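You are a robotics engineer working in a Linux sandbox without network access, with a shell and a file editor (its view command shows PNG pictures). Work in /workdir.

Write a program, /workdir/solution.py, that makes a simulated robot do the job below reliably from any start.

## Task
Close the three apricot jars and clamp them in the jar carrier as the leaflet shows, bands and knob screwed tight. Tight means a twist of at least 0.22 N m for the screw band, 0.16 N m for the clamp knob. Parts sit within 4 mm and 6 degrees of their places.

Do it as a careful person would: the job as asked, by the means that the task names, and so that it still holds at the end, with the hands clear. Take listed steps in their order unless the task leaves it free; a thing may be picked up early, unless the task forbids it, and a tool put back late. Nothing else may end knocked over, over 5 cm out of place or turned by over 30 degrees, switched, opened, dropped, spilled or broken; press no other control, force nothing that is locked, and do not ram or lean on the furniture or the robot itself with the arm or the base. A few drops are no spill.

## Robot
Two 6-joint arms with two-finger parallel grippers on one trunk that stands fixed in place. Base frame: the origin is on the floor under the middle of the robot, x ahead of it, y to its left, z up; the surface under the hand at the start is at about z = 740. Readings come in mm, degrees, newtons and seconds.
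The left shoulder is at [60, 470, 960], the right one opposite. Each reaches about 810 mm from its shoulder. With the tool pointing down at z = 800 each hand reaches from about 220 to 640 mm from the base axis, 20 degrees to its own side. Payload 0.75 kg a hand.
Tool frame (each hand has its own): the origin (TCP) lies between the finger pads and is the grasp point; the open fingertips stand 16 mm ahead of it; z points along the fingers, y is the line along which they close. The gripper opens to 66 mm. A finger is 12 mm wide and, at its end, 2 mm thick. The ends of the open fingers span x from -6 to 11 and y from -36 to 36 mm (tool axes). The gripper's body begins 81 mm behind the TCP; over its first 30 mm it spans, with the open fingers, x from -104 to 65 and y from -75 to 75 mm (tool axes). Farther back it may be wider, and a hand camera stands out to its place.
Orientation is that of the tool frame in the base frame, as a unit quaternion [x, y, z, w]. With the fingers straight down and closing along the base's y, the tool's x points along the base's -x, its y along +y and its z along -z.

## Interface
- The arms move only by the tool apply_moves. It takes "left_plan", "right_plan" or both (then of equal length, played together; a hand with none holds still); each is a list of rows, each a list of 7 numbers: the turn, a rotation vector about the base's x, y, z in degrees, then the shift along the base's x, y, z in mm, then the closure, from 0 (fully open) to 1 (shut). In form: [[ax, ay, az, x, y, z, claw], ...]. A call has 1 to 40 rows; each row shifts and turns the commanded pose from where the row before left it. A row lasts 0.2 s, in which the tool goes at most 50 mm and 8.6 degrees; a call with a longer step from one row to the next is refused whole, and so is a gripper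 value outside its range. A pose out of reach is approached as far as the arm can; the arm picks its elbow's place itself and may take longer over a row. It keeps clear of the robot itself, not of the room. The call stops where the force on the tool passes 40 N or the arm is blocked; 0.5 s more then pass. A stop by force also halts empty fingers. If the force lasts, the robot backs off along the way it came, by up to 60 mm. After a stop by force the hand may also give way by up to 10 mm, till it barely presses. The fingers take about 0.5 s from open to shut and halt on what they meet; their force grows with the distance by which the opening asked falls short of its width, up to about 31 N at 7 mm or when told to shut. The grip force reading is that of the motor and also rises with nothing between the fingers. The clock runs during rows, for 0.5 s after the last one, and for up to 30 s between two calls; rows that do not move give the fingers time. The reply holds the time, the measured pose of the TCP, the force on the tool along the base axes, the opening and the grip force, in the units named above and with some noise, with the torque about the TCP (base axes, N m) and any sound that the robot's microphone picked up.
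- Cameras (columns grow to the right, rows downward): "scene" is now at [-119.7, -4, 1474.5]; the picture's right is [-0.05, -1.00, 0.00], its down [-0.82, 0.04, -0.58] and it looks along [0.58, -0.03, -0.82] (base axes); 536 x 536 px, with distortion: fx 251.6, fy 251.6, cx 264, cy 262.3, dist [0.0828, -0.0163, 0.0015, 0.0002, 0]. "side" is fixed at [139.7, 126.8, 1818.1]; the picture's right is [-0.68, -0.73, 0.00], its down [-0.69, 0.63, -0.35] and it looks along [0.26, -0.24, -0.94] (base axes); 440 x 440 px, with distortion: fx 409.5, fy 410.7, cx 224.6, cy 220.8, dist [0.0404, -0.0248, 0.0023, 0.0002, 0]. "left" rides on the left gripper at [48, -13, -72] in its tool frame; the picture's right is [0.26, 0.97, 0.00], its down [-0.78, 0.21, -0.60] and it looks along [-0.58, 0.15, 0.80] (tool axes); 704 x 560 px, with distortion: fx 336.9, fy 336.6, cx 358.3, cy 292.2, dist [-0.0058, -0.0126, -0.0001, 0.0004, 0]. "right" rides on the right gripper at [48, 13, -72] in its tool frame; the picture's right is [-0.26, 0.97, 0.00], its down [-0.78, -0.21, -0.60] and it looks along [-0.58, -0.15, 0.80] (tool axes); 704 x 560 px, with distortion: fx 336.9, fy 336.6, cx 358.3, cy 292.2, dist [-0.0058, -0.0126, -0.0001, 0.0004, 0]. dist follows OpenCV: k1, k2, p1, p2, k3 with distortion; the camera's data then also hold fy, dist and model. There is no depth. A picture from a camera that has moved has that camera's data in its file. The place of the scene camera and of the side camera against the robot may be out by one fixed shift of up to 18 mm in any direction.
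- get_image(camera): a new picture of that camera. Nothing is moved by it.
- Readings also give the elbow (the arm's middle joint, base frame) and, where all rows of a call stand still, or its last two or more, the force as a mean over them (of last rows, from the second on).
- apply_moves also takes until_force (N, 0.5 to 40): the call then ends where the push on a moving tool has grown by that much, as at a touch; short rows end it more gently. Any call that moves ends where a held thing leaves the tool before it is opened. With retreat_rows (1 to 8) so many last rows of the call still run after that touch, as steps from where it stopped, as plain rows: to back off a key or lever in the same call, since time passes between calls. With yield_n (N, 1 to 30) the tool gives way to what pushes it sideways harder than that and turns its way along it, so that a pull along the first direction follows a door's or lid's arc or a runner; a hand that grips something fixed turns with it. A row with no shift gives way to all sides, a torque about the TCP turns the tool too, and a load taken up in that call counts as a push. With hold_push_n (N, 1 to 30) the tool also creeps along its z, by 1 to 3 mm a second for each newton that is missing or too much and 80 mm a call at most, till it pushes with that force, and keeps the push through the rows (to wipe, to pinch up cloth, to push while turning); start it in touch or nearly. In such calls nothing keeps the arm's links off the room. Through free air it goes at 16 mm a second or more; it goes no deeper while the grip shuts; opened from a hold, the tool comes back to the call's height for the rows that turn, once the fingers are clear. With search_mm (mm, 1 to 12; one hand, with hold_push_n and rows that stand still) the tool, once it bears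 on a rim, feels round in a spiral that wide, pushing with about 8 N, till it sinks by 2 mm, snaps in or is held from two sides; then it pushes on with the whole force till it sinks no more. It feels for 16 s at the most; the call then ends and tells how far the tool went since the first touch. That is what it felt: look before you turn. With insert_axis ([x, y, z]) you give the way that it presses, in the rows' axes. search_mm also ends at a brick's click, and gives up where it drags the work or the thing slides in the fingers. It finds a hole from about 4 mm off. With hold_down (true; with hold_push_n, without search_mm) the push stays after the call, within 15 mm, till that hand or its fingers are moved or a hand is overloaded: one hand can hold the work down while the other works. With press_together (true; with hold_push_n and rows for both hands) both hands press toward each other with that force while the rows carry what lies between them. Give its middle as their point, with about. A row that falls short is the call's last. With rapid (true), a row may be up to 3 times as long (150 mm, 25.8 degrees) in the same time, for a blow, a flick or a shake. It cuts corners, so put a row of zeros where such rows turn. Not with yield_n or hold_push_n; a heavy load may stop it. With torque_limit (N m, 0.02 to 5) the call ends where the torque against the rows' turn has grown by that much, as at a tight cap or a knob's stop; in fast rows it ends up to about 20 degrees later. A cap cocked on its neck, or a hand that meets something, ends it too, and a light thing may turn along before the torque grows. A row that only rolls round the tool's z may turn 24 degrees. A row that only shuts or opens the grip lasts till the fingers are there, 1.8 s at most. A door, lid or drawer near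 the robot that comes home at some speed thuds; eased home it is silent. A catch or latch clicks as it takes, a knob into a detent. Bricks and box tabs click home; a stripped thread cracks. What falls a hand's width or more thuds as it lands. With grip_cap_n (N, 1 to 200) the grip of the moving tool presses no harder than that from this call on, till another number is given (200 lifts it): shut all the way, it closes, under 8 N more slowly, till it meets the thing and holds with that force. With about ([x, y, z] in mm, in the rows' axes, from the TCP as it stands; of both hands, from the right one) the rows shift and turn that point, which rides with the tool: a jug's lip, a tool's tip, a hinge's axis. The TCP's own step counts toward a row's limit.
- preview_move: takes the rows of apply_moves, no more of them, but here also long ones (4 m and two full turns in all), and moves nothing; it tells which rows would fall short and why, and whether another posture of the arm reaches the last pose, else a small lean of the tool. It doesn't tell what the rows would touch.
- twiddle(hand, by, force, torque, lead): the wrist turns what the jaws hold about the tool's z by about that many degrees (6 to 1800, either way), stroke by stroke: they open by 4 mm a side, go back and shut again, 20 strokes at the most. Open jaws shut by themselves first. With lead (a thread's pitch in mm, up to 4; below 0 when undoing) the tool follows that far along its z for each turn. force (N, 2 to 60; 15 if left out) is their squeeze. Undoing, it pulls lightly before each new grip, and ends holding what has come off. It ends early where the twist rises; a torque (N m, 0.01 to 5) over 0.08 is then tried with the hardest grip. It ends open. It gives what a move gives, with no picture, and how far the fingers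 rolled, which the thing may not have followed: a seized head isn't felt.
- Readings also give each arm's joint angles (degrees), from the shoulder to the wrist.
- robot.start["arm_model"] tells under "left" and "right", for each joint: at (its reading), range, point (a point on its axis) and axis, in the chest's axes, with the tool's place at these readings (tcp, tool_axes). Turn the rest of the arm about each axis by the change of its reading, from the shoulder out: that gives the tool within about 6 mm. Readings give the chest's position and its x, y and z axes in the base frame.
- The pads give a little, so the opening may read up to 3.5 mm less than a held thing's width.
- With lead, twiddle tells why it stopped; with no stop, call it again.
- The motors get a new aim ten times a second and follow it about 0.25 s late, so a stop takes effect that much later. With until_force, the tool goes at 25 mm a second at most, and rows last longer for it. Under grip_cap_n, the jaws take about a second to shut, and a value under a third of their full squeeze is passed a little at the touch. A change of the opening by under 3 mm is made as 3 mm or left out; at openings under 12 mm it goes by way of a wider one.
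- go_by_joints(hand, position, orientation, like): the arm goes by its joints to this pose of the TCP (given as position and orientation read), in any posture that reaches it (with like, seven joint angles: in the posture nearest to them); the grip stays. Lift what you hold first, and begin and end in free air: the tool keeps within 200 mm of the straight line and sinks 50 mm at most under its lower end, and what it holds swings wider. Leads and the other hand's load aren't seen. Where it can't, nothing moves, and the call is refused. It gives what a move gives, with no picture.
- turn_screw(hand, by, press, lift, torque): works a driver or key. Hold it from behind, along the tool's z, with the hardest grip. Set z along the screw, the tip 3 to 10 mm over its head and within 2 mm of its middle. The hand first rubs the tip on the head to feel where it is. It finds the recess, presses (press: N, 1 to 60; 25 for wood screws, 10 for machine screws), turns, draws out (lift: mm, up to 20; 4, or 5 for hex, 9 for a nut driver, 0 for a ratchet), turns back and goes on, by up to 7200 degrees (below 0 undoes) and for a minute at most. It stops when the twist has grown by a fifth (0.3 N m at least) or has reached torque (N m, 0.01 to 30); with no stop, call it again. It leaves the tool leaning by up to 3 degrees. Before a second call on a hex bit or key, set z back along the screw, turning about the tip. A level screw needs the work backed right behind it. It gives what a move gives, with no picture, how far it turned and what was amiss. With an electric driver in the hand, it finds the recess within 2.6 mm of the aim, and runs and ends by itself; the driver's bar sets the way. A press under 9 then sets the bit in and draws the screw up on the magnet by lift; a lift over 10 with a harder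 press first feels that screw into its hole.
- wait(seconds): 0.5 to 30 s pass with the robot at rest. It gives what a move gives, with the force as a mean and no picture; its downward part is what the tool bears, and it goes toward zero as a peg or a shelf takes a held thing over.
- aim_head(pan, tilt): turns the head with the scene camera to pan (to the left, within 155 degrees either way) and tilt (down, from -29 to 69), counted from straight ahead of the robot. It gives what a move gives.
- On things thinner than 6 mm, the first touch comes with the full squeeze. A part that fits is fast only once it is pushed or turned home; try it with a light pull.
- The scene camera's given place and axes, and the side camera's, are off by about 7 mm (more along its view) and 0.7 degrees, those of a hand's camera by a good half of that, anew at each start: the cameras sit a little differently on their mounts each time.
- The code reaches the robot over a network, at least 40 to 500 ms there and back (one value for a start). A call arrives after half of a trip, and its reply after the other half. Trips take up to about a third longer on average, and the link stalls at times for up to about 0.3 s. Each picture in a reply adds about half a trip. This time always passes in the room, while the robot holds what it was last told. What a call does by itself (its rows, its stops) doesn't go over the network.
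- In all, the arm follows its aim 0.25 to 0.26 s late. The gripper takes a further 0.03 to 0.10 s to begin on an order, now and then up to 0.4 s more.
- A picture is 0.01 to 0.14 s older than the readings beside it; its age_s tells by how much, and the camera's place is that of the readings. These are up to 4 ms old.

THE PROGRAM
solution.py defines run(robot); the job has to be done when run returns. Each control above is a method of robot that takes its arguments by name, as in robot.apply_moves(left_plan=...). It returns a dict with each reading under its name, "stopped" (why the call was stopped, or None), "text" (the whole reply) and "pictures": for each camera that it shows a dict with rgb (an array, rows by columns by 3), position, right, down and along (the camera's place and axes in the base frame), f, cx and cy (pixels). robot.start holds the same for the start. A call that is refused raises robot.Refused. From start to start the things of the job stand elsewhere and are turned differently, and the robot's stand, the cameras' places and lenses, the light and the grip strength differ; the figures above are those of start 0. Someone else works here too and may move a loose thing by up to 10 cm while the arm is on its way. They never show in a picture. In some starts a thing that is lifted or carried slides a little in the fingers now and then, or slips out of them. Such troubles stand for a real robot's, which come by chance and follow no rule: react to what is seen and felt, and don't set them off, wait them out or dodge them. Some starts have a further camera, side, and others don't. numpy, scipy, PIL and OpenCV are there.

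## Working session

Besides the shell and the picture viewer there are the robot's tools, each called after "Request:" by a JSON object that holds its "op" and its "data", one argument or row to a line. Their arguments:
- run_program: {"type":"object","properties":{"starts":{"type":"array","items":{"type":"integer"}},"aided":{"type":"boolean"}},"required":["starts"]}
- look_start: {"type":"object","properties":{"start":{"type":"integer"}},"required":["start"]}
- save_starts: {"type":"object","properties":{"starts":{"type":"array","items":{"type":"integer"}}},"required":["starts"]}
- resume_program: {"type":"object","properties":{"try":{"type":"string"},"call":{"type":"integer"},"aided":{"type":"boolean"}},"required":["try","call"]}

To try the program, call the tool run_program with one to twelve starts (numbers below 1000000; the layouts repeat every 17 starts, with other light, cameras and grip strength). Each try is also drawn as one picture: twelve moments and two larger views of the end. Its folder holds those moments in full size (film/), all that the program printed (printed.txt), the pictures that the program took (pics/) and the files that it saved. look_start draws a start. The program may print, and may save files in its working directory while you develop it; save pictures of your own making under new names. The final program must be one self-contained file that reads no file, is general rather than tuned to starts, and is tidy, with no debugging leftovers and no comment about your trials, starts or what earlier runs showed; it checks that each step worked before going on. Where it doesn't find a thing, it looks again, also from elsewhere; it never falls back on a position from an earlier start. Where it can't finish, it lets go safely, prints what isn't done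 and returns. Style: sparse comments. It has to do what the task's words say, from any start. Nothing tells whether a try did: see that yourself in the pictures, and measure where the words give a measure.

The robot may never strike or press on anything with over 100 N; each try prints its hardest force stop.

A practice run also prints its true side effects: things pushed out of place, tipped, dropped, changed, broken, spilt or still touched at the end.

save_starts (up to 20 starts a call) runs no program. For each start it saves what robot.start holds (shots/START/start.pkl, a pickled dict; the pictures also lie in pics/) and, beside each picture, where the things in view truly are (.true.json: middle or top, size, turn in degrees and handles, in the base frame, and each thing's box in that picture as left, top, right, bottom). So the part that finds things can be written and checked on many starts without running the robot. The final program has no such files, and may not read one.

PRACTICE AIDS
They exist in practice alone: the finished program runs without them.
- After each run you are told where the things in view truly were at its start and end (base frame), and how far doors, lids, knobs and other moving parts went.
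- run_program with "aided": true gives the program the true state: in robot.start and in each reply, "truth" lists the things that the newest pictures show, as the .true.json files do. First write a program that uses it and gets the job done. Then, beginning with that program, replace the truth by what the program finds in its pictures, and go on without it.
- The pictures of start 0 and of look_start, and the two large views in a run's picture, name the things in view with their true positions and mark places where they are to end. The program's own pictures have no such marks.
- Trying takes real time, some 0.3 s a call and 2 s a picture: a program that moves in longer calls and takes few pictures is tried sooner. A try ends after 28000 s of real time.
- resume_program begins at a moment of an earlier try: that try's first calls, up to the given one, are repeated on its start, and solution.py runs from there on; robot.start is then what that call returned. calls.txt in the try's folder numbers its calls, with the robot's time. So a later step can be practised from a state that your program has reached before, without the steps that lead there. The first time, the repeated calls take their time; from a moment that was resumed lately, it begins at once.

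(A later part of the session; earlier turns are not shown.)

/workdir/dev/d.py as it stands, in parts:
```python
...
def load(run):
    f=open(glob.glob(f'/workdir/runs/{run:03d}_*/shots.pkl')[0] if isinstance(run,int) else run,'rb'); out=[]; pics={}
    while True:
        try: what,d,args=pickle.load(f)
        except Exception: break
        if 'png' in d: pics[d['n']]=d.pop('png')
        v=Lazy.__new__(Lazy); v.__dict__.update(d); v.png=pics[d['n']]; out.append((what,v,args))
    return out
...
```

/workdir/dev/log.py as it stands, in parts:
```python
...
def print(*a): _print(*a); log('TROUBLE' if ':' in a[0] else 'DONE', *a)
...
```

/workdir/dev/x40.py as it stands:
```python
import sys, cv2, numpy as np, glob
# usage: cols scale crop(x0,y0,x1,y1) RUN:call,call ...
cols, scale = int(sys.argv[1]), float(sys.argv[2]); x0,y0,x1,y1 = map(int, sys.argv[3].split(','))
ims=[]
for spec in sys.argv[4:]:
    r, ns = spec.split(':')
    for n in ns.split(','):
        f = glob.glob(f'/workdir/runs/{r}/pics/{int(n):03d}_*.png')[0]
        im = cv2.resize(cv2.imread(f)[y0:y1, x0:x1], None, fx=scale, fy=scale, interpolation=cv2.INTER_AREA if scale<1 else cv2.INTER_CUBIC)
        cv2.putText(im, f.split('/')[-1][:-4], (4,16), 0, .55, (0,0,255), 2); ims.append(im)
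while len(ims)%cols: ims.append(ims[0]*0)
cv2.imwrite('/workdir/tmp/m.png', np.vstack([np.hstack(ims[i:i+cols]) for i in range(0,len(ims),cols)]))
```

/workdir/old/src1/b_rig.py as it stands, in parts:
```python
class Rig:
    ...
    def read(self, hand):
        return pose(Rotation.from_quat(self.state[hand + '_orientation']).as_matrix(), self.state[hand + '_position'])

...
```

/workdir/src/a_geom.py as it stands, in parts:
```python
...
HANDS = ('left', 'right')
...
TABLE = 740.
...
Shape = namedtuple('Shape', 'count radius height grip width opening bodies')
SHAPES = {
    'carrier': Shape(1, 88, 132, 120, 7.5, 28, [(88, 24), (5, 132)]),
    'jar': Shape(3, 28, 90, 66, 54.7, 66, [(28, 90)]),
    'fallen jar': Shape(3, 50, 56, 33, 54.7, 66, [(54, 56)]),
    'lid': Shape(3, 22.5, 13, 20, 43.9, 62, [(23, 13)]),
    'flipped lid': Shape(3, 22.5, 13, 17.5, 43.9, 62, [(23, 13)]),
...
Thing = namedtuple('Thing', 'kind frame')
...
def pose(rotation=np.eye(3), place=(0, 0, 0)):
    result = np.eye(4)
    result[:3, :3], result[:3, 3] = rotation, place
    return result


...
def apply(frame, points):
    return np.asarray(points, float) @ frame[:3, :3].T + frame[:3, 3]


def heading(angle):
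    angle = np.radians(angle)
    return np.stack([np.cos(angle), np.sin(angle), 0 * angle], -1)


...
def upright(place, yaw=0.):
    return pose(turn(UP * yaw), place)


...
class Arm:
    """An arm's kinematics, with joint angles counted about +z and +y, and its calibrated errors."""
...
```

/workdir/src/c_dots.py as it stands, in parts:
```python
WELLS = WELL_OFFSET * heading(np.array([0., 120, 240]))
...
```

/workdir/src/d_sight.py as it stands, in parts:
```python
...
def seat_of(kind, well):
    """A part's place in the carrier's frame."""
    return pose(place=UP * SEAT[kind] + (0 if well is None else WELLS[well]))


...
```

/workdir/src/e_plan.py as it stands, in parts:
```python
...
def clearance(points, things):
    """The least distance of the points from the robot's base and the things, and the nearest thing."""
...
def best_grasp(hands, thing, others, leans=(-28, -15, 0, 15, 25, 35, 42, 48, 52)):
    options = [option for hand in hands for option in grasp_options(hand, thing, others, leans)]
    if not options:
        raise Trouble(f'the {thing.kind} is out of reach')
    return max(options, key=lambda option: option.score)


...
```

```bash
cd /workdir; cat src/d_sight.py
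```

```text
BASE = 172, 838    # the front and the top of the robot's base


def finger(opening, depths):
    """The corners of a finger's sections at these places along the tool's z."""
    back, front, inner, outer = (np.interp(depths, [-75, -55, -45, -20, 0, 16], sizes) for sizes in (
        [-24, -25, -31, -19, -10, -6], [19, 22, 29, 18, 12, 11], [8, 6, 5, 3, 1, 0], [27, 27, 27, 19, 10, 3]))
    return np.array([np.c_[x, opening / 2 + y, depths] for x in (back, 0 * back, front) for y in (inner, outer)])


@lru_cache(maxsize=1)
def finger_mask(view):
    mask = np.zeros(view.rgb.shape[:2], np.uint8)
    for span in ([16., 0], [0., -20], [-20., -45], [-45., -62]):
        for side in (1, -1):
            corners = apply(view.tool, finger(view.width, np.array(span)).reshape(-1, 3) * [1, side, 1])
            cv2.fillConvexPoly(mask, cv2.convexHull(view.project(corners).round().astype(np.int32)), 1)
    return cv2.dilate(mask, np.ones((3, 3))) > 0


def ramp(values, low, high):
    return np.clip((values - low) / (high - low), 0, 1)


def over_table(places):
    return (places[..., 0] > 200) & (places[..., 0] < 770) & (np.abs(places[..., 1]) < 660)


def table_colour(view, rgb):
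    """The colour that the table, the bluest thing there, has or would have at each pixel."""
    small = cv2.resize(rgb, None, fx=1 / 8, fy=1 / 8, interpolation=cv2.INTER_AREA)
    pixels = np.dstack(np.indices(small.shape[:2])[::-1]) * 8 + 4
    table, blueness = ~finger_mask(view)[4::8, 4::8], np.log(small[..., 2] / small[..., 0])
    for likely in (small[..., 1] > 45, over_table(view.on_plane(pixels, TABLE).reshape(small.shape))):
        if np.sum(table & likely) >= 30:
            table &= likely
    for level in (.85, .5):
        table &= np.abs(blueness - np.quantile(blueness[table], level, method='nearest')) < .11
    layers = np.dstack([small, np.ones_like(blueness)]) * table[..., None]
    sums = cv2.GaussianBlur(layers, (0, 0), 5) + .01 * layers.mean((0, 1))
    return cv2.resize(sums[..., :3] / sums[..., 3:], rgb.shape[1::-1])


@lru_cache(maxsize=1)
def analyse(view):
    """The slopes of brightness and warmth, and how much each pixel looks like each kind of thing."""
    rgb = cv2.GaussianBlur(view.rgb.astype(np.float32), (0, 0), .9) + 4
    table = table_colour(view, rgb)
    layers = np.dstack([rgb.mean(2), rgb[..., 0] - np.median(table[::8, ::8, 0] / table[::8, ::8, 2]) * rgb[..., 2]])
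    scale = 8 * (cv2.GaussianBlur(layers[..., 0], (0, 0), 6) + 21)
    relative = np.log(rgb / table)
    light, warmth = relative.mean(2), relative[..., 0] - relative[..., 2]
    golden = ramp(warmth, .45, .7) * ramp(light, -1.5, -1.1)
    grey = ramp(warmth, .08, .18) * ramp(warmth, .7, .5) * ramp(light, -.9, -.6)
    orange = cv2.dilate(ramp(relative[..., 0] - relative[..., 1], .5, .7), np.ones((7, 7)))
    return {'slopes': np.dstack([cv2.Sobel(layers, -1, 1, 0), cv2.Sobel(layers, -1, 0, 1)]) / scale[..., None],
            'jar': golden, 'fallen jar': golden, 'band': golden, 'star': grey, 'carrier': grey + golden,
            'lid': grey * (1 + ramp(light, -.05, .15)) / 2, 'knob': ramp(light, -.3, -.8) * (1 - golden),
            'flipped lid': orange, 'table': ramp(np.abs(warmth), .2, .1) * ramp(light, -1, -.7)}


# An edge is a row of place, direction, outward direction and cue. A cue holds the weights of brightness and warmth
# inside the edge, and whether their signs count.
ANY, WARM, COOL, DARK, BRIGHT = (1, 1, 0), (0, 1.5, 1), (0, -1.5, 1), (-1, 0, 1), (1, 0, 1)


def edge_rows(places, directions, outward, cue):
    return np.hstack(np.broadcast_arrays(places, directions, outward, cue))


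def ring(radius, z, cue, count=48, lobes=0.):
    angles = np.arange(count) * 360. / count
    out, wave = heading(angles), np.radians(8 * angles)[:, None]
    return edge_rows((radius + lobes * np.cos(wave)) * out + z * UP,
                     (radius * heading(angles + 90) - 8 * lobes * np.sin(wave) * out) * 2 * np.pi / count, out, cue)


def line(start, end, outward, cue, count=8):
    return edge_rows(np.linspace(start, end, count), (end - start) / count, outward, cue)


def contour(eye, radius, low, high, cue, count=48, lobes=0., ends=(1, 1)):
    """The outline of an upright cylinder as it is seen from the eye."""
    parts = [np.zeros((0, 12))]
    for z, cap in np.array([(low, -1), (high, 1)])[np.flatnonzero(ends)]:
        rim = ring(radius, z, cue, count, lobes)
        rim = rim[(rim[:, 6:9] @ eye > radius) != (cap * (eye[2] - z) > 0)]
        parts.append(rim + cap * np.eye(12)[8])
    if flat(eye) > radius and high - low > 11:
        for side in (-1, 1):
            out = heading(bearing(eye) + side * np.degrees(np.arccos(radius / flat(eye))))
            parts.append(line(radius * out + low * UP, radius * out + high * UP, out, cue, int((high - low) / 5) + 2))
    return np.vstack(parts)


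def jar_edges(eye):
    syrup = ring(19.2, 80, WARM) if eye[2] > 110 else contour(eye, 19.2, 79, 80, WARM, ends=(0, 1))
    return [syrup, contour(eye, 25.3, 4.5, 66, WARM, ends=(1, 0)),
            contour(eye, 28, 1, 67, ANY, ends=(1, 0)), contour(eye, 22.9, 77.5, 89, ANY, 32, ends=(0, 1))]


def star_edges(_):
    parts = [ring(11.9, 15.7, ANY, 32), ring(4.68, 15.7, ANY, 24)]
    for angle in (0., 120., 240.):
        out, side = heading(angle), heading(angle + 90)
        root, tip = 16 * out + 3 * UP, 79.5 * out + 3 * UP
        parts += [line(root + 8.75 * way, tip - 3 * out + 8.75 * way, way, ANY) for way in (side, -side)]
        parts.append(line(tip - 5 * side, tip + 5 * side, out, ANY, 3))
    return parts


def carrier_edges(eye):
    plate = contour(eye, 87.8, -.7, 5.5, WARM, 120)
    plate = plate[~is_hidden(eye, plate[:, :3], [Thing('well', pose(place=well)) for well in WELLS])]
    rim, dot = np.vstack([ring(30.8, 23, DARK, 24), ring(32.6, 23, BRIGHT, 24)]), ring(2.15, 8, DARK, 4)
    at_rim = DOTS + (eye - DOTS) * 16 / (eye[2] - 8)
    return [plate, ring(3.4, 131.3, ANY, 12), contour(eye, 3.9, 20, 128, ANY, ends=(0, 0)),
            *(rim + np.r_[place, np.zeros(9)] for place in WELLS),
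            *(dot + np.r_[place, np.zeros(9)] for place in DOTS[flat(at_rim - WELLS.repeat(19, 0)) < 27])]


EDGES = {
    'carrier': carrier_edges,
    'jar': jar_edges,
    'lid': lambda eye: [contour(eye, 22.5, 8.5, 12.7, ANY, 64)],
    'flipped lid': lambda eye: [contour(eye, 22.55, 5.5, 6.7, WARM, 64), contour(eye, 18, 6.7, 11, COOL, 64)],
    'band': lambda eye: [ring(26.9, 20, ANY), ring(17.85, 20, ANY)],
    'star': star_edges,
    'knob': lambda eye: [contour(eye, 16.75, 18.3, 28.2, DARK, 80, .55)],
}
SOLIDS = {'jar': (28, 1, 88), 'lid': (21.5, 1, 12), 'band': (26, 1, 19), 'star': (11, 1, 15), 'knob': (16, 17, 26),
          'well': (33, 5, 24), 'arm': (10, -3, 0)}    # radius, bottom and top of what blocks the sight


def is_hidden(eye, places, things):
    """Which places have one of the things between them and the eye."""
    hidden = np.zeros(len(places), bool)
    for kind, frame in things:
        if kind in SOLIDS:
            radius, low, high = SOLIDS[kind]
            start, ends = apply(np.linalg.inv(frame), eye), apply(np.linalg.inv(frame), places)
            rays = ends - start
            rises = np.where(rays[:, 2] == 0, 1e-9, rays[:, 2])
            first, last = np.sort(([[low], [high]] - start[2]) / rises, 0).clip(0, 1)
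            nearest = np.clip(-rays[:, :2] @ start[:2] / (flat(rays) ** 2 + 1e-9), first, last)
            hidden |= (first < last) & (flat(start + nearest[:, None] * rays) < radius)
    return hidden


def in_sight(view, places, blockers):
    pixels = view.project(places).round().astype(int)
    seen = np.all((pixels > 4) & (pixels < np.array(view.rgb.shape[1::-1]) - 5), 1)
    seen[seen] = ~finger_mask(view)[tuple(pixels[seen].T[::-1])] & ~is_hidden(view.pose[:3, 3], places[seen], blockers)
    return seen


def visible_edges(view, parts, frame, blockers):
    """Places, pixels, outward normals, cues and lengths of the edges in sight; the parts are given in the frame."""
    eye, found = view.pose[:3, 3], []
    things = [Thing(kind, frame @ local) for kind, local in parts]
    for thing in things:
        rows = np.vstack(EDGES[thing.kind](apply(np.linalg.inv(thing.frame), eye)))
        rows[:, :9] = (rows[:, :9].reshape(-1, 3) @ thing.frame[:3, :3].T).reshape(-1, 9)
        rows[:, :3] += thing.frame[:3, 3]
        others = [other for other in things + blockers if other is not thing or thing.kind == 'star']
        found.append(rows[in_sight(view, rows[:, :3], others)])
    places, directions, outward, cues = np.split(np.vstack(found), 4, 1)
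    pixels = view.project(places)
    normals = (view.project(places + .01 * directions) - pixels) @ [[0, 1], [-1, 0]]
    normals *= np.sign(np.sum(normals * (view.project(places + outward) - pixels), 1))[:, None]
    lengths = flat(normals) + 1e-9
    return places, pixels, normals / lengths[:, None], cues, lengths


def edge_strength(slopes, pixels, normals, cues):
    """How well the picture shows each edge at each of its pixels."""
    found = cv2.remap(slopes, pixels.astype(np.float32), None, cv2.INTER_LINEAR)
    x, y = normals.T[..., None, None]
    across, along = (np.where(cues[:, 2:], np.sum(part * cues[:, None, :2], -1), flat(part))
                     for part in (-found[..., :2] * x - found[..., 2:] * y, found[..., :2] * y - found[..., 2:] * x))
    return np.maximum(across - .5 * np.abs(along), 0)


class EdgeFit:
    """Matches the edges of some parts to a view; a change is a shift and a turn of their guessed frame."""

    def __init__(self, view, parts, guess, spread, blockers):
        self.view, self.parts, self.guess, self.blockers = view, parts, guess, list(blockers)
        self.slopes = analyse(view)['slopes']
        self.spread = np.array(spread, float)[[0, 0, 1, 2, 2, 3]] + 1e-3
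        self.pivot = apply(guess @ parts[0].frame, UP * SHAPES[parts[0].kind].height * .7)

    def frame(self, change):
        return pose(turn(change[3:]), self.pivot + change[:3]) @ shifted(self.guess, -self.pivot)

    def sample(self, change):
        places, pixels, normals, cues, lengths = visible_edges(self.view, self.parts, self.frame(change), self.blockers)
        if len(pixels) < 15:
            raise LookupError
        steps = [*np.eye(3), *(np.cross(np.radians(axis), places - self.pivot - change[:3]) for axis in np.eye(3))]
        motion = np.stack([self.view.project(places + step) - pixels for step in steps], -1)
        return pixels, normals, cues, lengths / lengths.sum(), motion

    def search(self):
        """The best change on a coarse grid."""
        pixels, normals, cues, weights, motion = self.sample(np.zeros(6))
        blurred = cv2.GaussianBlur(self.slopes, (0, 0), 1.6)
        pace = 2.1 / np.maximum(np.sqrt(np.mean(np.einsum('ni,nij->nj', normals, motion) ** 2, 0)), 1e-3)
        counts = (3 * self.spread / pace).astype(int) * [1, 1, 1, 0, 0, 1]
        grid = np.stack(np.meshgrid(*[np.arange(-n, n + 1) * step for n, step in zip(counts, pace)]), -1).reshape(-1, 6)
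        grid, scores = grid[np.linalg.norm(grid / self.spread, axis=1) < 3.2], []
        for part in np.array_split(grid, len(grid) * len(pixels) // 100000 + 1):
            strength = edge_strength(blurred, pixels[:, None] + part @ motion.transpose(0, 2, 1), normals, cues)
            scores.append(weights @ (strength / (strength + .015)) - .006 * np.sum((part / self.spread) ** 2, 1))
        return grid[np.argmax(np.concatenate(scores))]

    def refine(self, change, reaches):
        """Draws the edges to the nearest ones in the picture; gives a score, the share that is seen and the frame."""
        for reach in reaches:
            pixels, normals, cues, weights, motion = self.sample(change)
            offsets, motion = np.linspace(-reach, reach, 33), np.einsum('ni,nij->nj', normals, motion)
            strength = edge_strength(self.slopes, pixels[:, None] + offsets[:, None] * normals[:, None], normals, cues)
            peaks = strength * (strength >= ndimage.maximum_filter1d(strength, 3, 1))
            peaks[:, [0, -1]] = 0
            best = np.argmax(peaks / (peaks + .02) * np.exp(-.5 * (offsets / reach) ** 2), 1)
            peaks, misses = peaks[np.arange(len(best)), best], offsets[best]
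            for _ in range(4):
                trust = weights * len(weights) / 2 * peaks / (peaks + .02) / (1 + (3 * misses / reach) ** 2)
                step = np.linalg.solve(motion.T * trust @ motion + np.diag(self.spread ** -2),
                                       motion.T * trust @ offsets[best] - change / self.spread ** 2)
                misses = offsets[best] - motion @ step
            change = change + step
        score = weights @ (peaks / (peaks + .01) * np.exp(-.5 * misses ** 2))
        support = weights @ ((peaks > .0086) & (np.abs(misses) < 1.3))
        return score - .004 * np.sum((change / self.spread) ** 2), support, self.frame(change)


def fit_edges(view, parts, guess, spread, blockers=()):
    """The frame near the guess whose edges match the picture, and the share of them that is seen."""
    fit = EdgeFit(view, parts, guess, spread, blockers)
    sight = np.r_[fit.pivot - view.pose[:3, 3], 0, 0, 0]
    try:
        change = fit.search()
        results = [fit.refine(change, (8, 6, 4, 3, 2, 2))]
        if spread[1] > 2:    # edges that run side by side also match at wrong distances
            starts = [np.zeros(6), *(change + sight / np.linalg.norm(sight) * step for step in (-8, -4, 0, 4))]
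            results += [fit.refine(start, (4, 3, 3, 2, 2)) for start in starts]
    except LookupError:
        return guess, 0.
    _, support, frame = max(results, key=lambda result: result[0])
    return frame, support


def circles(*sizes):
    return np.vstack([radius * heading(np.arange(0., 360, 20)) + z * UP for radius, z in sizes])


LYING = pose(turn([0, 90, 0]), [-48, 0, 28])    # a fallen jar, in the frame under its middle


def model(kind):
    return [Thing('jar', LYING) if kind == 'fallen jar' else Thing(kind, np.eye(4))]


# Points of a thing that show its colour, points around it that show the table, the share of its edges that has to be
# seen from far and from near, and the turns in which it is sought.
Looks = namedtuple('Looks', 'own around far near yaws')
LOOKS = {
    'jar': Looks(circles((18, 12), (12, 40), (17, 70)), circles((40, 10), (38, 70)), .4, .45, [0]),
    'fallen jar': Looks(box((-35, 19), (-18, 18), (28, 28), step=9), circles((40, 28)) * [1.5, 1, 1],
                        .5, .58, range(0, 360, 15)),
    'lid': Looks(circles((9, 13), (18, 13)), circles((32, 6)), .65, .55, [0]),
    'flipped lid': Looks(circles((20.3, 6.7)), circles((32, 6)), .55, .6, [0]),
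    'band': Looks(circles((22.4, 20)), circles((38, 10)), .8, .7, [0]),
    'knob': Looks(circles((7, 28), (13, 25)), circles((27, 18)), .5, .45, [0]),
    'star': Looks(np.vstack([reach * WELLS + 3 * UP for reach in np.linspace(.35, 1.4, 8)]),
                  np.vstack([reach * WELLS @ turn(UP * side) for reach in (.7, 1.3) for side in (-60, -30, 30)]),
                  .7, .6, range(0, 120, 10)),
}
GRID = np.dstack(np.broadcast_arrays(*np.ogrid[140:840:3., -740:740:3.], TABLE))


def share(view, layer, places, blockers=()):
    """How much the places in sight look like the layer."""
    pixels = view.project(places[in_sight(view, places, blockers)]).round().astype(int)
    return analyse(view)[layer][tuple(pixels.T[::-1])].sum() / max(len(pixels), .25 * len(places))


def fit_thing(view, kind, guess, spread, blockers=()):
    """A spread tells how far the guess may be off: sideways and up in mm, and its tilt in degrees."""
    return fit_edges(view, model(kind), guess, (*spread, 12 if kind == 'knob' else 4), blockers)


def both_ways(kind, frame):
    return [frame, frame @ upright([-8, 0, 0], 180)] if kind == 'fallen jar' else [frame]


def measure(view, kind, guess, spread):
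    """The frame of a thing that is near the guess, or None."""
    frame, support = max((fit_thing(view, kind, way, spread) for way in both_ways(kind, guess)), key=lambda fit: fit[1])
    own, seal = (share(view, layer, apply(frame, LOOKS[layer].own)) for layer in (kind, 'flipped lid'))
    coloured = kind == 'band' or own > .2 and (kind != 'lid' or seal < .75)    # a band may glare white
    return frame if coloured and support > LOOKS[kind].near else None


def measure_load(view, load):
    """The load with the grip that the view shows, in which it may have slid down; None if it is not seen."""
    fits = []
    for drop in np.arange(0, SHAPES[load.kind].height / 2.5, 6):
        fits.append(fit_thing(view, load.kind, shifted(view.tool @ load.frame, -UP * drop), (3, 3, 3)))
        if fits[-1][1] > .75:
            break
    frame, support = max(fits, key=lambda fit: fit[1])
    return Thing(load.kind, np.linalg.inv(view.tool) @ frame) if support > LOOKS[load.kind].near else None


def top_view(view, layer, z, unseen):
    pixels = view.project(GRID + z * UP).astype(np.float32)
    layer = np.where(finger_mask(view), np.float32(unseen), layer)
    return cv2.remap(layer, pixels, None, cv2.INTER_LINEAR, borderValue=unseen)


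def match_points(view, layer, points, yaws, unseen):
    """For each turn and each place of the grid, how much these points around it look like the layer."""
    scores = np.zeros((len(yaws), *GRID.shape[:2]), np.float32)
    for z in np.unique(points[:, 2]):
        plane = top_view(view, analyse(view)[layer], z, unseen)
        for score, yaw in zip(scores, yaws):
            kernel, cells = np.zeros((61, 61), np.float32), points[points[:, 2] == z] @ turn(-UP * yaw) / 3 + 30.5
            np.add.at(kernel, tuple(cells.astype(int).T[:2]), 1 / len(points))
            score += cv2.filter2D(plane, -1, kernel)
    return scores


def candidates(view, kind):
    own, around, *_, yaws = LOOKS[kind]
    scores = match_points(view, kind, own, yaws, .2) ** 2 * match_points(view, 'table', around, yaws, .6)
    near = flat(GRID - view.pose[:3, 3]) < 1.3 * (view.pose[2, 3] - TABLE)
    best = cv2.GaussianBlur(scores.max(0), (0, 0), 1.2) * over_table(GRID) * near
    for row, column in np.argwhere((best > .35) & (best == ndimage.maximum_filter(best, 17))):
        yield from both_ways(kind, upright(GRID[row, column], yaws[scores[:, row, column].argmax()]))


def overlap(thing, other):
    """Whether two finds cannot both be there."""
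    cores = [apply(frame, box((-20, 16), (0, 0), (0, 0)) if kind == 'fallen jar' else [0 * UP])
             for kind, frame in (thing, other)]
    reach = sum({'star': 14, 'fallen jar': 25}.get(kind, .9 * SHAPES[kind].radius) for kind, _ in (thing, other))
    return flat(cores[0][:, None] - cores[1]).min() < (80 if thing.kind == other.kind == 'star' else reach)


def is_same(thing, other):
    aligned = thing.kind != 'fallen jar' or thing.frame[:3, 0] @ other.frame[:3, 0] > .9
    return thing.kind == other.kind and gap(thing.frame, other.frame) < 18 and aligned


def finds_in(view, known):
    for kind, looks in LOOKS.items():
        for guess in candidates(view, kind):
            frame, match = fit_thing(view, kind, guess, (3, 1, 0), known)
            own, itself = apply(frame, looks.own), [Thing(part, frame @ local) for part, local in model(kind)]
            match *= share(view, kind, own, known) * in_sight(view, own, known).mean()
            apart = share(view, 'table', apply(frame, looks.around), itself)
            thing = Thing(kind, on_table(frame))
            if match > looks.far and apart > .62 and not any(overlap(thing, other) for other in known):
                yield match, thing


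def spot(views, known):
    """The things on the table that the views show beside the known ones, the surest first."""
    def votes(find):
        match, thing = find
        return sum(max([0, *(vote for vote, other in seen if is_same(thing, other))]) for seen in finds), match

    finds, things = [list(finds_in(view, known)) for view in views], []
    for _, thing in sorted(sum(finds, []), key=votes, reverse=True):
        if not any(overlap(thing, other) for other in things):
            things.append(thing)
    return things


def seat_of(kind, well):
    """A part's place in the carrier's frame."""
    return pose(place=UP * SEAT[kind] + (0 if well is None else WELLS[well]))


def measure_carrier(view, guess, fitted, load=None):
    blockers = [Thing(kind, guess @ seat_of(kind, well)) for kind, well in fitted]
    blockers += [Thing(load.kind, view.tool @ load.frame)] if load else []
    blockers += [Thing('arm', frame @ pose(place=place))
                 for kind, frame in blockers if kind == 'star' for place in LOOKS[kind].own]
    for yaw in (0, 10, -10, 20, -20):
        frame, support = fit_edges(view, model('carrier'), guess @ upright(0 * UP, yaw), (4, 1.5, .4, 2), blockers)
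        if support > .55:
            return frame
    return None


def find_carrier(views, fitted, yaw):
    """The widest thing on the table, turned so that its wells and what stands in them match."""
    sums = sum(np.array([top_view(view, layer, 6, 0) for layer in (analyse(view)['carrier'], np.float32(1))])
               / np.linalg.norm(GRID - view.pose[:3, 3], axis=2) ** 4 for view in views)
    disc = cv2.getStructuringElement(cv2.MORPH_ELLIPSE, (59, 59))
    cover = cv2.filter2D((sums[0] / (sums[1] + 1e-13) - .4) * over_table(GRID), -1, disc / disc.sum())
    if cover.max() < .1:
        raise Trouble('the carrier was not found')
    middle = GRID.reshape(-1, 3)[cover.argmax()]
    view = max(views, key=lambda view: in_sight(view, middle + DOTS, []).mean() - flat(middle - view.pose[:3, 3]) / 1e3)
    parts = model('carrier') + [Thing(kind, seat_of(kind, well)) for kind, well in fitted]
    fits = [fit_edges(view, parts, upright(middle, yaw + more), (4, 2, 0, 2)) for more in range(-60, 60, 10)]
    return max(fits, key=lambda fit: fit[1])[0]
```

```bash
cd /workdir; python dev/x40.py 2 1 0,0,704,560 066_start131:321,323,349,351
```

```text
(no output)
```

View /workdir/tmp/m.png

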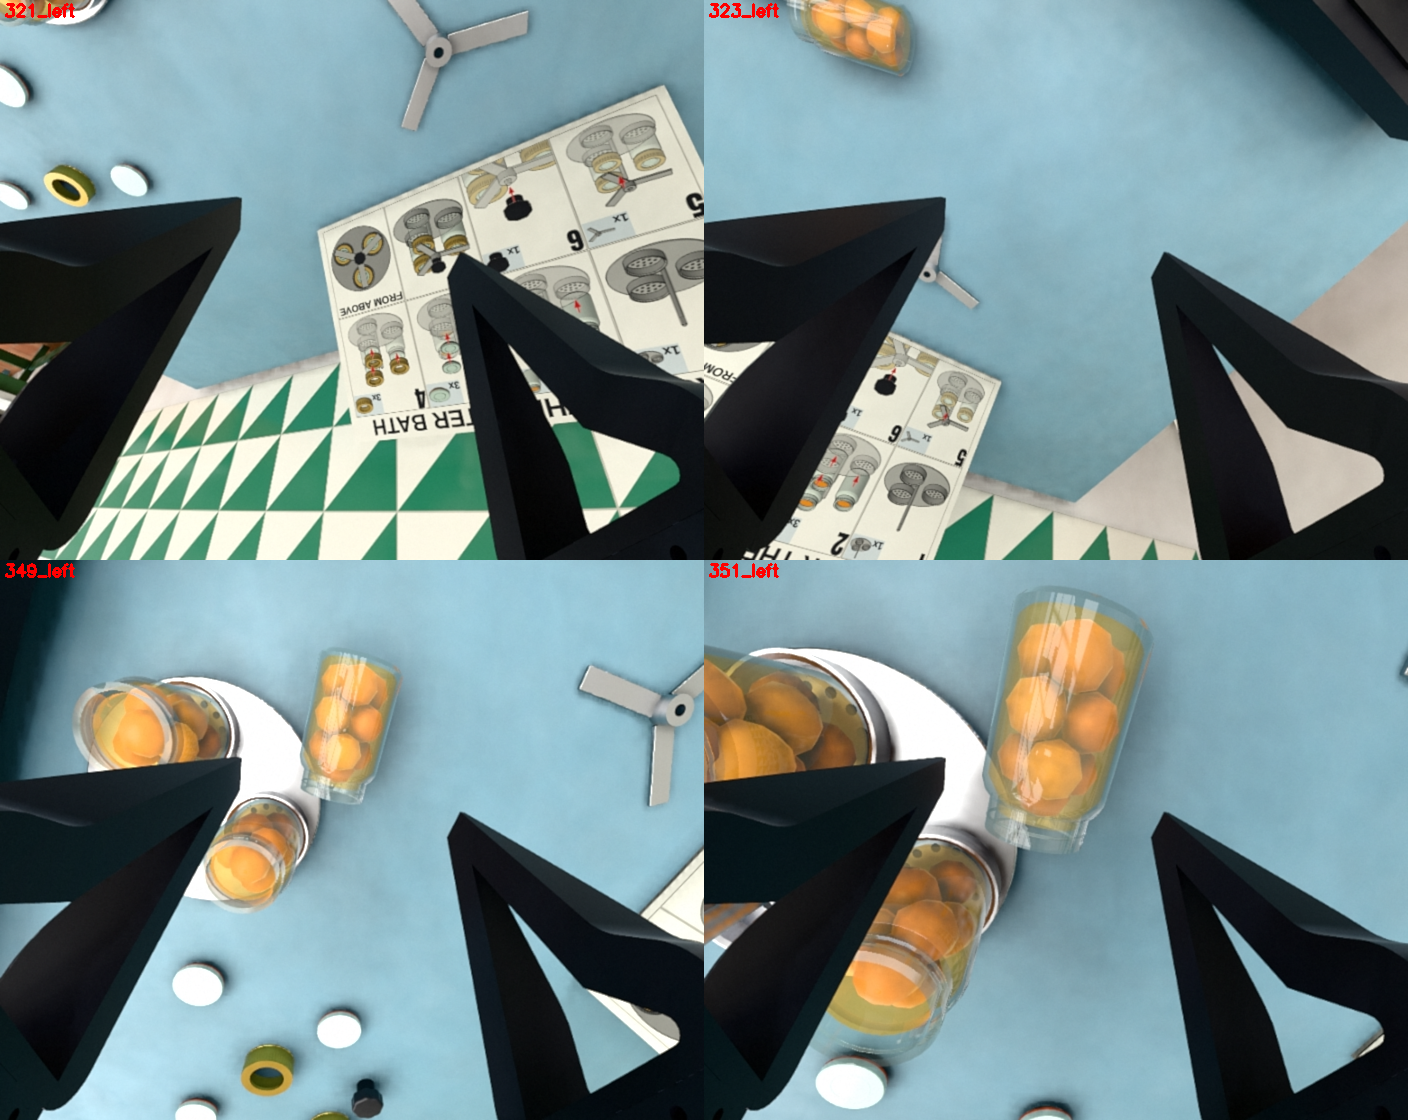

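```bash
cd /workdir; cat dev/d.py | head -30; cat src/c_dots.py | head -20; cat dev/hook.py; cat dev/wrap.py; cat dev/log.py; grep -n "" runs/066_start131/calls.txt | sed -n 268,325p
```

```text
import pickle,json,glob,sys,time
for f in ('a_geom','b_rig','c_dots','d_sight','e_plan'): exec(open(f'/workdir/src/{f}.py').read())
exec(open('/workdir/dev/hook.py').read())
_refine=EdgeFit.refine
np.set_printoptions(precision=1, suppress=True, linewidth=200)
def V(d): v=View.__new__(View); v.__dict__.update(d); return v
def layout(n):
    T={}
    for f in glob.glob(f'/workdir/shots/{n}/pics/*.true.json'):
        j=json.load(open(f)); j=j if isinstance(j,list) else j['things']
        for t in j: T[(t['name'],tuple(t['centre']))]=t
    return list(T.values())
def as_things(truth):
    out=[]
    for t in truth:
        k=t['name'].split()[-1]
        if k not in SHAPES: continue
        p=np.array(t['centre'],float)-UP*SHAPES[k].height/2; y=t['yaw']+90
        if k=='star': p=p-16.1*heading(y)
        out.append(Thing(k,upright(p,y)))
    return out
def sheet(ims,cols,sc=1,out='/workdir/tmp/m.png',labels=None):
    ims=[cv2.resize(np.ascontiguousarray(i),None,fx=sc,fy=sc,interpolation=cv2.INTER_AREA if sc<1 else cv2.INTER_LINEAR) for i in ims]
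    H=max(i.shape[0] for i in ims);W=max(i.shape[1] for i in ims); o=np.zeros(((len(ims)+cols-1)//cols*H,cols*W,3),np.uint8)
    for k,i in enumerate(ims):
        if i.ndim==2: i=np.dstack([i]*3)
        i=np.ascontiguousarray(np.clip(i,0,255).astype(np.uint8))
        if labels: cv2.putText(i,str(labels[k]),(3,13),0,.45,(255,255,0),1)
        o[k//cols*H:k//cols*H+i.shape[0],k%cols*W:k%cols*W+i.shape[1]]=i
    cv2.imwrite(out,o[...,::-1])


WELLS = WELL_OFFSET * heading(np.array([0., 120, 240]))
DOTS = np.vstack([well + np.vstack([np.zeros(3), 10 * heading(np.arange(30., 360, 60)),
                                    20 * heading(np.arange(0., 360, 30))]) for well in WELLS])


def dark_spots(view):
    grey = cv2.GaussianBlur(view.rgb.astype(np.float32).mean(2), (0, 0), .7)
    around = cv2.morphologyEx(grey, cv2.MORPH_CLOSE, cv2.getStructuringElement(cv2.MORPH_ELLIPSE, (17, 17)))
    depth = (around - grey) / (around + 8)
    weight = np.maximum(depth - np.maximum(.15, .55 * cv2.dilate(depth, np.ones((7, 7)))), 0)
    count, labels, stats, _ = cv2.connectedComponentsWithStats((weight > 0).astype(np.uint8), connectivity=4)
    width, height, area = stats[:, 2:].T
    round_ones = np.flatnonzero((area >= 4) & (area < 250) & (area > .45 * width * height)
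                                & (np.maximum(width, height) < 3 * np.minimum(width, height)))
    return np.array(ndimage.center_of_mass(weight, labels, round_ones)).reshape(-1, 2)[:, ::-1]


def match_dots(view, middle):
_fe, _sh, _sp0 = fit_edges, share, spot
def fit_edges(view, *a, **k):
    f, s = _fe(view, *a, **k); view.scores = (s, 0); view.best = max(s, getattr(view, 'best', 0)); view.top = sorted(getattr(view, 'top', []) + [s] * (a[2] == (4, 2, 0, 2)))[::-1][:3]; return f, s
def share(view, layer, *a, **k):
    c = _sh(view, layer, *a, **k)
    if layer != 'table': view.scores = (view.scores[0], c)
    return c
_spot, _measure, _mc, _fc = spot, measure, measure_carrier, find_carrier
def _fmt(things): return ' '.join('%s(%d,%d)' % (t.kind[0], *t.frame[:2, 3]) for t in things)
def spot(views, known):
    for v in views: record(v, 'spot', known)
    r = _spot(views, known)
    if len(views) > 1: log('stock', _fmt(r))
    return r
def measure(view, kind, guess, spread):
    record(view, 'measure', kind, guess, spread, False); f = _measure(view, kind, guess, spread)
    d = None if f is None else difference(f, guess)
    if f is None: log('NONE', kind, view.tag, np.array(view.scores) * 100)
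    else: log('m', kind, view.tag.replace('/find_in_carrier', ''), d, np.array([view.best, view.scores[1]]) * 100)
    return f
def measure_carrier(view, guess, fitted, load=None):
    record(view, 'carrier', guess, fitted, load); f = _mc(view, guess, fitted, load)
    if f is None: log('NONE carrier', view.tag, view.scores[0])
    else: log('c', view.tag, difference(f, guess), round(view.scores[0] * 100))
    return f
def find_carrier(views, fitted, yaw):
    try: f = _fc(views, fitted, yaw)
    except Trouble:
        for v in views: record(v, 'find')
        raise
    log('found', f[:2, 3], round(yaw_of(f)), np.array([v.top for v in views if getattr(v, 'top', 0)]) * 100); return f
_ml = measure_load
def measure_load(view, load):
    g = view.tool @ load.frame; record(view, 'measure', load.kind, g, (3, 3, 3), True); r = _ml(view, load)
    if r is None: log('NONE', load.kind, view.tag, np.array(view.scores) * 100, 'w', view.width)
    else: log('m', load.kind, view.tag.replace('/regard', '').replace('/check_grip', ''), difference(view.tool @ r.frame, g), np.array([view.best, 1]) * 100)
    return r


import pickle, traceback, sys, time
np.set_printoptions(precision=1, suppress=True, linewidth=200)
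OUT = open('out.txt', 'w'); SH = open('shots.pkl', 'wb'); G = {'n': 0, 'c': 0}
def log(*a):
    _print('%.0f #%d' % (G['link'].state['time_s'], G['n']), *a, file=OUT, flush=True)
_print = print
def print(*a): _print(*a); log('TROUBLE' if ':' in a[0] else 'DONE', *a)
def mark(job, name):
    log(name, 'call', G['c'])
    pickle.dump(dict(name=name, things=[tuple(t) for t in job.things], carrier=job.carrier, fitted=job.fitted, start=G['start'],
        hands={s: (h.arm.error, h.claw, h.command, h.sag, h.parked) for s, h in job.hands.items()}), open('state_%d.pkl' % G['c'], 'wb'))
_call = Link.call
def _counted(self, name, **a):
    if self.state['time_s'] > globals().get('CAP', 2500) and 'RESUME' not in globals(): raise RuntimeError('time cap')
    G['c'] += 1
    try: r = _call(self, name, **a)
    except Trouble as t: log('refused', str(t)[:120]); raise
    if 'out of reach' in r['text'] and not r['stopped']: log('short', '/'.join(f.name for f in traceback.extract_stack()[-6:-2]), r['text'].split('out of reach')[1][:110].split('\n')[0])
    if 'thud' in r['text'] or 'crack' in r['text']: log('SOUND', [l for l in r['text'].split('\n') if 'thud' in l or 'crack' in l][0][:120])
    f = max(np.linalg.norm(r[s + '_contact_force']) for s in HANDS)
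    if f > 30 or r['stopped'] and 'torque' not in r['stopped']: log('force', round(f), '/'.join(f.name for f in traceback.extract_stack()[-6:-2]), (r['stopped'] or '')[:90])
    return r
Link.call = _counted
_settle = Hand.settle
def _logged(self, goal, *a, **k):
    c = G['c']; _settle(self, goal, *a, **k)
    if G['c'] - c >= 12: log('unsettled', self.side[0], traceback.extract_stack()[-2].name, self.miss(goal), 'sag', self.sag)
Hand.settle = _logged
def as_things(truth):
    out = []
    for t in truth or []:
        k = t['name'].split()[-1]
        if k not in SHAPES: continue
        p = np.array(t['centre'], float) - UP * SHAPES[k].height / 2; y = t['yaw'] + 90
        if k == 'star': p = p - 16.1 * heading(y)
        out.append(Thing(k, upright(p, y)))
    return out
_li = Link.__init__
def _init(self, robot):
    _li(self, robot); G['link'] = self
    if 'RESUME' in globals(): self.state = RESUME['start']
    G['start'] = {k: v for k, v in self.state.items() if k != 'pictures'}
    G['start']['pictures'] = {c: {k: v for k, v in p.items() if k != 'rgb'} for c, p in self.state['pictures'].items()}
_ji = Job.__init__; _steps = Job.steps
def _jinit(self, robot):
    _ji(self, robot); G['job'] = self
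    if 'RESUME' in globals() and 'errors' in RESUME:
        self.link.state = robot.start; r = RESUME; G['c'] = r['call']
        self.carrier = r['carrier']; self.fitted = r['fitted']; self.calibrated = True
        for s, h in self.hands.items(): h.arm.error = r['errors'][s]; h.unsure = True; h.command = h.angles; h.claw = 1 - h.width / 66.1
        if 'things' in r: self.things = [Thing(k, upright([x, y, TABLE])) for k, x, y in r['things']]; self.let_go, self.take_stock, lg, ts = (lambda: setattr(self, 'let_go', lg)), (lambda: setattr(self, 'take_stock', ts)), self.let_go, self.take_stock
    elif 'RESUME' in globals():
        self.link.state = robot.start; r = RESUME; G['c'] = r['call']
        self.things = [Thing(*t) for t in r['things']]; self.carrier = r['carrier']; self.fitted = r['fitted']; self.calibrated = True; self.let_go, self.take_stock, lg, ts = (lambda: setattr(self, 'let_go', lg)), (lambda: setattr(self, 'take_stock', ts)), self.let_go, self.take_stock
        for s, h in self.hands.items(): h.arm.error, h.claw, h.command, h.sag, h.parked = r['hands'][s]
def _rest(self):
    S = list(_steps(self))
    S = [(n, (lambda *a, n=n, f=f: (mark(self, n), f(*a))), a) for n, f, a in S]
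    return S[[s[0] for s in S].index(RESUME['name']):][:RESUME.get('count', 99)] if 'RESUME' in globals() else S[:globals().get('STEPS', 99)]
_seated, _stroke, _send, _st = Job.is_seated, Job.stroke, Hand.send, Job.start_thread
def _is_seated(self, frame, kind, well, over=0):
    r = _seated(self, frame, kind, well, over); log('sits' if traceback.extract_stack()[-2].name == 'fit' else 'sits2', kind, None if frame is None else difference(frame, self.seat(kind, well)), '' if r else 'BAD'); return r
def _stroke2(self, hand, thread, running):
    G['tw'] = []; base = np.median(running); d, t = _stroke(self, hand, thread, running); log('stroke', round(d), *[round(x - base, 2) for x in G.pop('tw')]); return d, t
def _send2(self, *a, **k):
    z = self.tool[2, 3]
    try: _send(self, *a, **k)
    finally:
        if 'tw' in G: G['tw'].append(self.twist)
    if 'start_thread' in [f.name for f in traceback.extract_stack()[-3:-1]]: log('pull', round(self.tool[2, 3], 1), self.reading('contact_force')[2])
Job.is_seated, Job.stroke, Hand.send = _is_seated, _stroke2, _send2
Job.__init__ = _jinit; Job.steps = _rest
Link.__init__ = _init
def _look(self, camera):
    r = self.robot.get_image(camera=camera); v = View(r['pictures'][camera]); v.truth = r.get('truth'); G['n'] += 1; G['c'] += 1; v.n = G['n']
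    v.tag = '/'.join(f.name for f in traceback.extract_stack()[-5:-2] if f.name not in ('run', '_run', '<module>'))
    return v
Link.look = _look
def record(view, what, *args):
    d = {k: x for k, x in view.__dict__.items() if k in ('read', 'pose', 'tool', 'lens', 'dist', 'side', 'width', 'angles', 'truth', 'n', 'tag')}
    if not hasattr(view, 'saved'): d['png'] = cv2.imencode('.jpg', view.rgb[..., ::-1], [cv2.IMWRITE_JPEG_QUALITY, 97, cv2.IMWRITE_JPEG_SAMPLING_FACTOR, cv2.IMWRITE_JPEG_SAMPLING_FACTOR_444])[1]; view.saved = True
    pickle.dump((what, d, [[tuple(t) for t in a] if isinstance(a, list) else tuple(a) if isinstance(a, Thing) else a for a in args]), SH); SH.flush()
_cal = calibrate
def calibrate(arms, s):
    r = _cal(arms, s); log('cal', [len(g) for g in s], r[:2, 3], round(yaw_of(r), 1)); G['err'] = [a.error for a in arms.values()]; return r
_run = run
def run(robot):
    try: _run(robot)
    except Exception: log('CAP' if 'time cap' in traceback.format_exc() else traceback.format_exc()[-900:])
    import resource; log('end', 'cpu %.0f' % time.process_time(), 'MB', resource.getrusage(0).ru_maxrss // 1000)
268:268 460.2 s apply_moves
269:269 461.2 s go_by_joints
270:270 463.0 s go_by_joints
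271:271 465.4 s apply_moves
272:272 467.4 s apply_moves
273:273 467.6 s get_image
274:274 470.3 s apply_moves
275:275 470.7 s get_image
276:276 473.8 s apply_moves
277:277 474.0 s get_image
278:278 476.5 s apply_moves
279:279 476.8 s get_image
280:280 480.3 s apply_moves
281:281 480.5 s get_image
282:282 483.0 s apply_moves
283:283 483.2 s get_image
284:284 485.7 s apply_moves
285:285 486.0 s get_image
286:286 488.2 s go_by_joints
287:287 489.8 s apply_moves
288:288 492.1 s apply_moves
289:289 492.4 s get_image
290:290 495.1 s apply_moves
291:291 495.4 s get_image
292:292 498.4 s apply_moves
293:293 498.7 s get_image
294:294 501.2 s apply_moves
295:295 501.4 s get_image
296:296 504.9 s apply_moves
297:297 505.2 s get_image
298:298 507.7 s apply_moves
299:299 507.9 s get_image
300:300 510.4 s apply_moves
301:301 510.7 s get_image
302:302 521.5 s go_by_joints
303:303 523.1 s apply_moves
304:304 527.1 s apply_moves
305:305 527.3 s get_image
306:306 530.2 s apply_moves
307:307 530.5 s get_image
308:308 532.5 s apply_moves
309:309 534.1 s apply_moves
310:310 536.1 s apply_moves
311:311 538.6 s go_by_joints
312:312 540.2 s apply_moves
313:313 542.2 s apply_moves
314:314 542.4 s get_image
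315:315 545.1 s apply_moves
316:316 545.4 s get_image
317:317 548.5 s apply_moves
318:318 548.7 s get_image
319:319 551.2 s apply_moves
320:320 551.5 s get_image
321:321 555.0 s apply_moves
322:322 555.2 s get_image
323:323 557.7 s apply_moves
324:324 558.0 s get_image
325:325 560.4 s apply_moves
```

Request:
{"op": "save_starts", "data": {
  "starts": [131]
}}

```text
shots/131: start.pkl, pics/000_scene.true.json, pics/000_right.true.json, pics/000_left.true.json, pics/000_side.true.json
```

```bash
cd /workdir; cat > dev/y1.py <<'EOF'
exec(open('/workdir/dev/d.py').read())
start=pickle.load(open('/workdir/shots/131/start.pkl','rb'))
class H: pass
hands=[]
for s in HANDS:
    h=H(); h.arm=Arm(start,s); h.side=s; hands.append(h)
SHAPES['well']=Shape(3,33,24,0,0,0,[(33,24)])
def world(n,exact):
    c=upright(np.array([304.,0,TABLE]))
    SHAPES['carrier']=SHAPES['carrier']._replace(bodies=[(88,6 if exact else 24),(5,132)])
    return [Thing('carrier',c)]+[Thing('jar',c@seat_of('jar',w)) for w in range(n)]+[Thing('well',c@pose(place=w)) for w in WELLS]*exact
def free(frame,n):
    pts=np.array([[x,r*np.cos(a),28+r*np.sin(a)] for x,r in [(-48,27),(-30,28),(-10,28),(5,28),(19,28),(30,23),(42,23)] for a in np.radians(np.arange(0,360,20))])
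    return clearance(apply(frame,pts),world(n,1))[0]
rng=np.random.default_rng(0)
cases=[(upright([380,102,TABLE],-80),2)]
while len(cases)<120:
    n=rng.integers(3); a=rng.uniform(-130,130); f=upright(np.array([304.,0,TABLE])+rng.uniform(100,150)*heading(a),rng.uniform(0,360))
    if 0<free(f,n)<12 and f[0,3]>215: cases.append((f,n))
pickle.dump(cases,open('/workdir/tmp/cases.pkl','wb'))
for exact in (0,1):
    R=[]
    for f,n in cases:
        try: g=best_grasp(hands,Thing('fallen jar',f),world(n,exact)); R.append(g.room)
        except Trouble: R.append(-99)
    R=np.array(R); print(exact,R[0],[(t,(R>t).mean().round(2)) for t in (-50,0,3,6)])
EOF
time python dev/y1.py
```

```text
0 2.8481240688377056 [(-50, np.float64(1.0)), (0, np.float64(0.68)), (3, np.float64(0.57)), (6, np.float64(0.52))]
1 18.13694114246361 [(-50, np.float64(1.0)), (0, np.float64(0.83)), (3, np.float64(0.76)), (6, np.float64(0.72))]
real	0m3.650s
user	0m3.769s
sys	0m0.028s
```

```bash
cd /workdir; time python dev/redo.py 066_start131; sed -n 240,268p runs/066_start131/calls.txt
```

```text
[(50, 84, 14, array([460.2, -13.4])), (156, 193, 16, array([310.7,   6.1]))]
[305.1   5.  740. ] -105.25336036732988 [array([-0.1, -0.2,  0.2, -1.1, -0.4, -1.5, -0.2,  0.2, -0.1,  2.3, -0.1, -3.2]), array([-0.1, -0.1,  0.4, -0.8,  1.1,  1. , -0.2,  0.2,  0.3,  1.1, -4.8,  6. ])]
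240 413.6 s apply_moves
241 415.4 s apply_moves
242 417.1 s apply_moves
243 418.9 s apply_moves
244 420.6 s apply_moves
245 422.4 s apply_moves
246 422.7 s get_image
247 424.1 s apply_moves
248 425.9 s apply_moves
249 428.0 s apply_moves
250 429.6 s apply_moves
251 430.9 s apply_moves
252 431.2 s get_image
253 433.1 s apply_moves
254 436.3 s apply_moves
255 436.6 s get_image
256 438.3 s apply_moves
257 442.3 s apply_moves
258 442.5 s get_image
259 445.0 s apply_moves
260 445.3 s get_image
261 446.9 s apply_moves
262 449.5 s apply_moves
263 451.2 s apply_moves
264 453.9 s apply_moves
265 455.5 s apply_moves
266 456.7 s apply_moves
267 458.8 s apply_moves
268 460.2 s apply_moves
real	0m6.945s
user	0m7.825s
sys	0m0.336s
```

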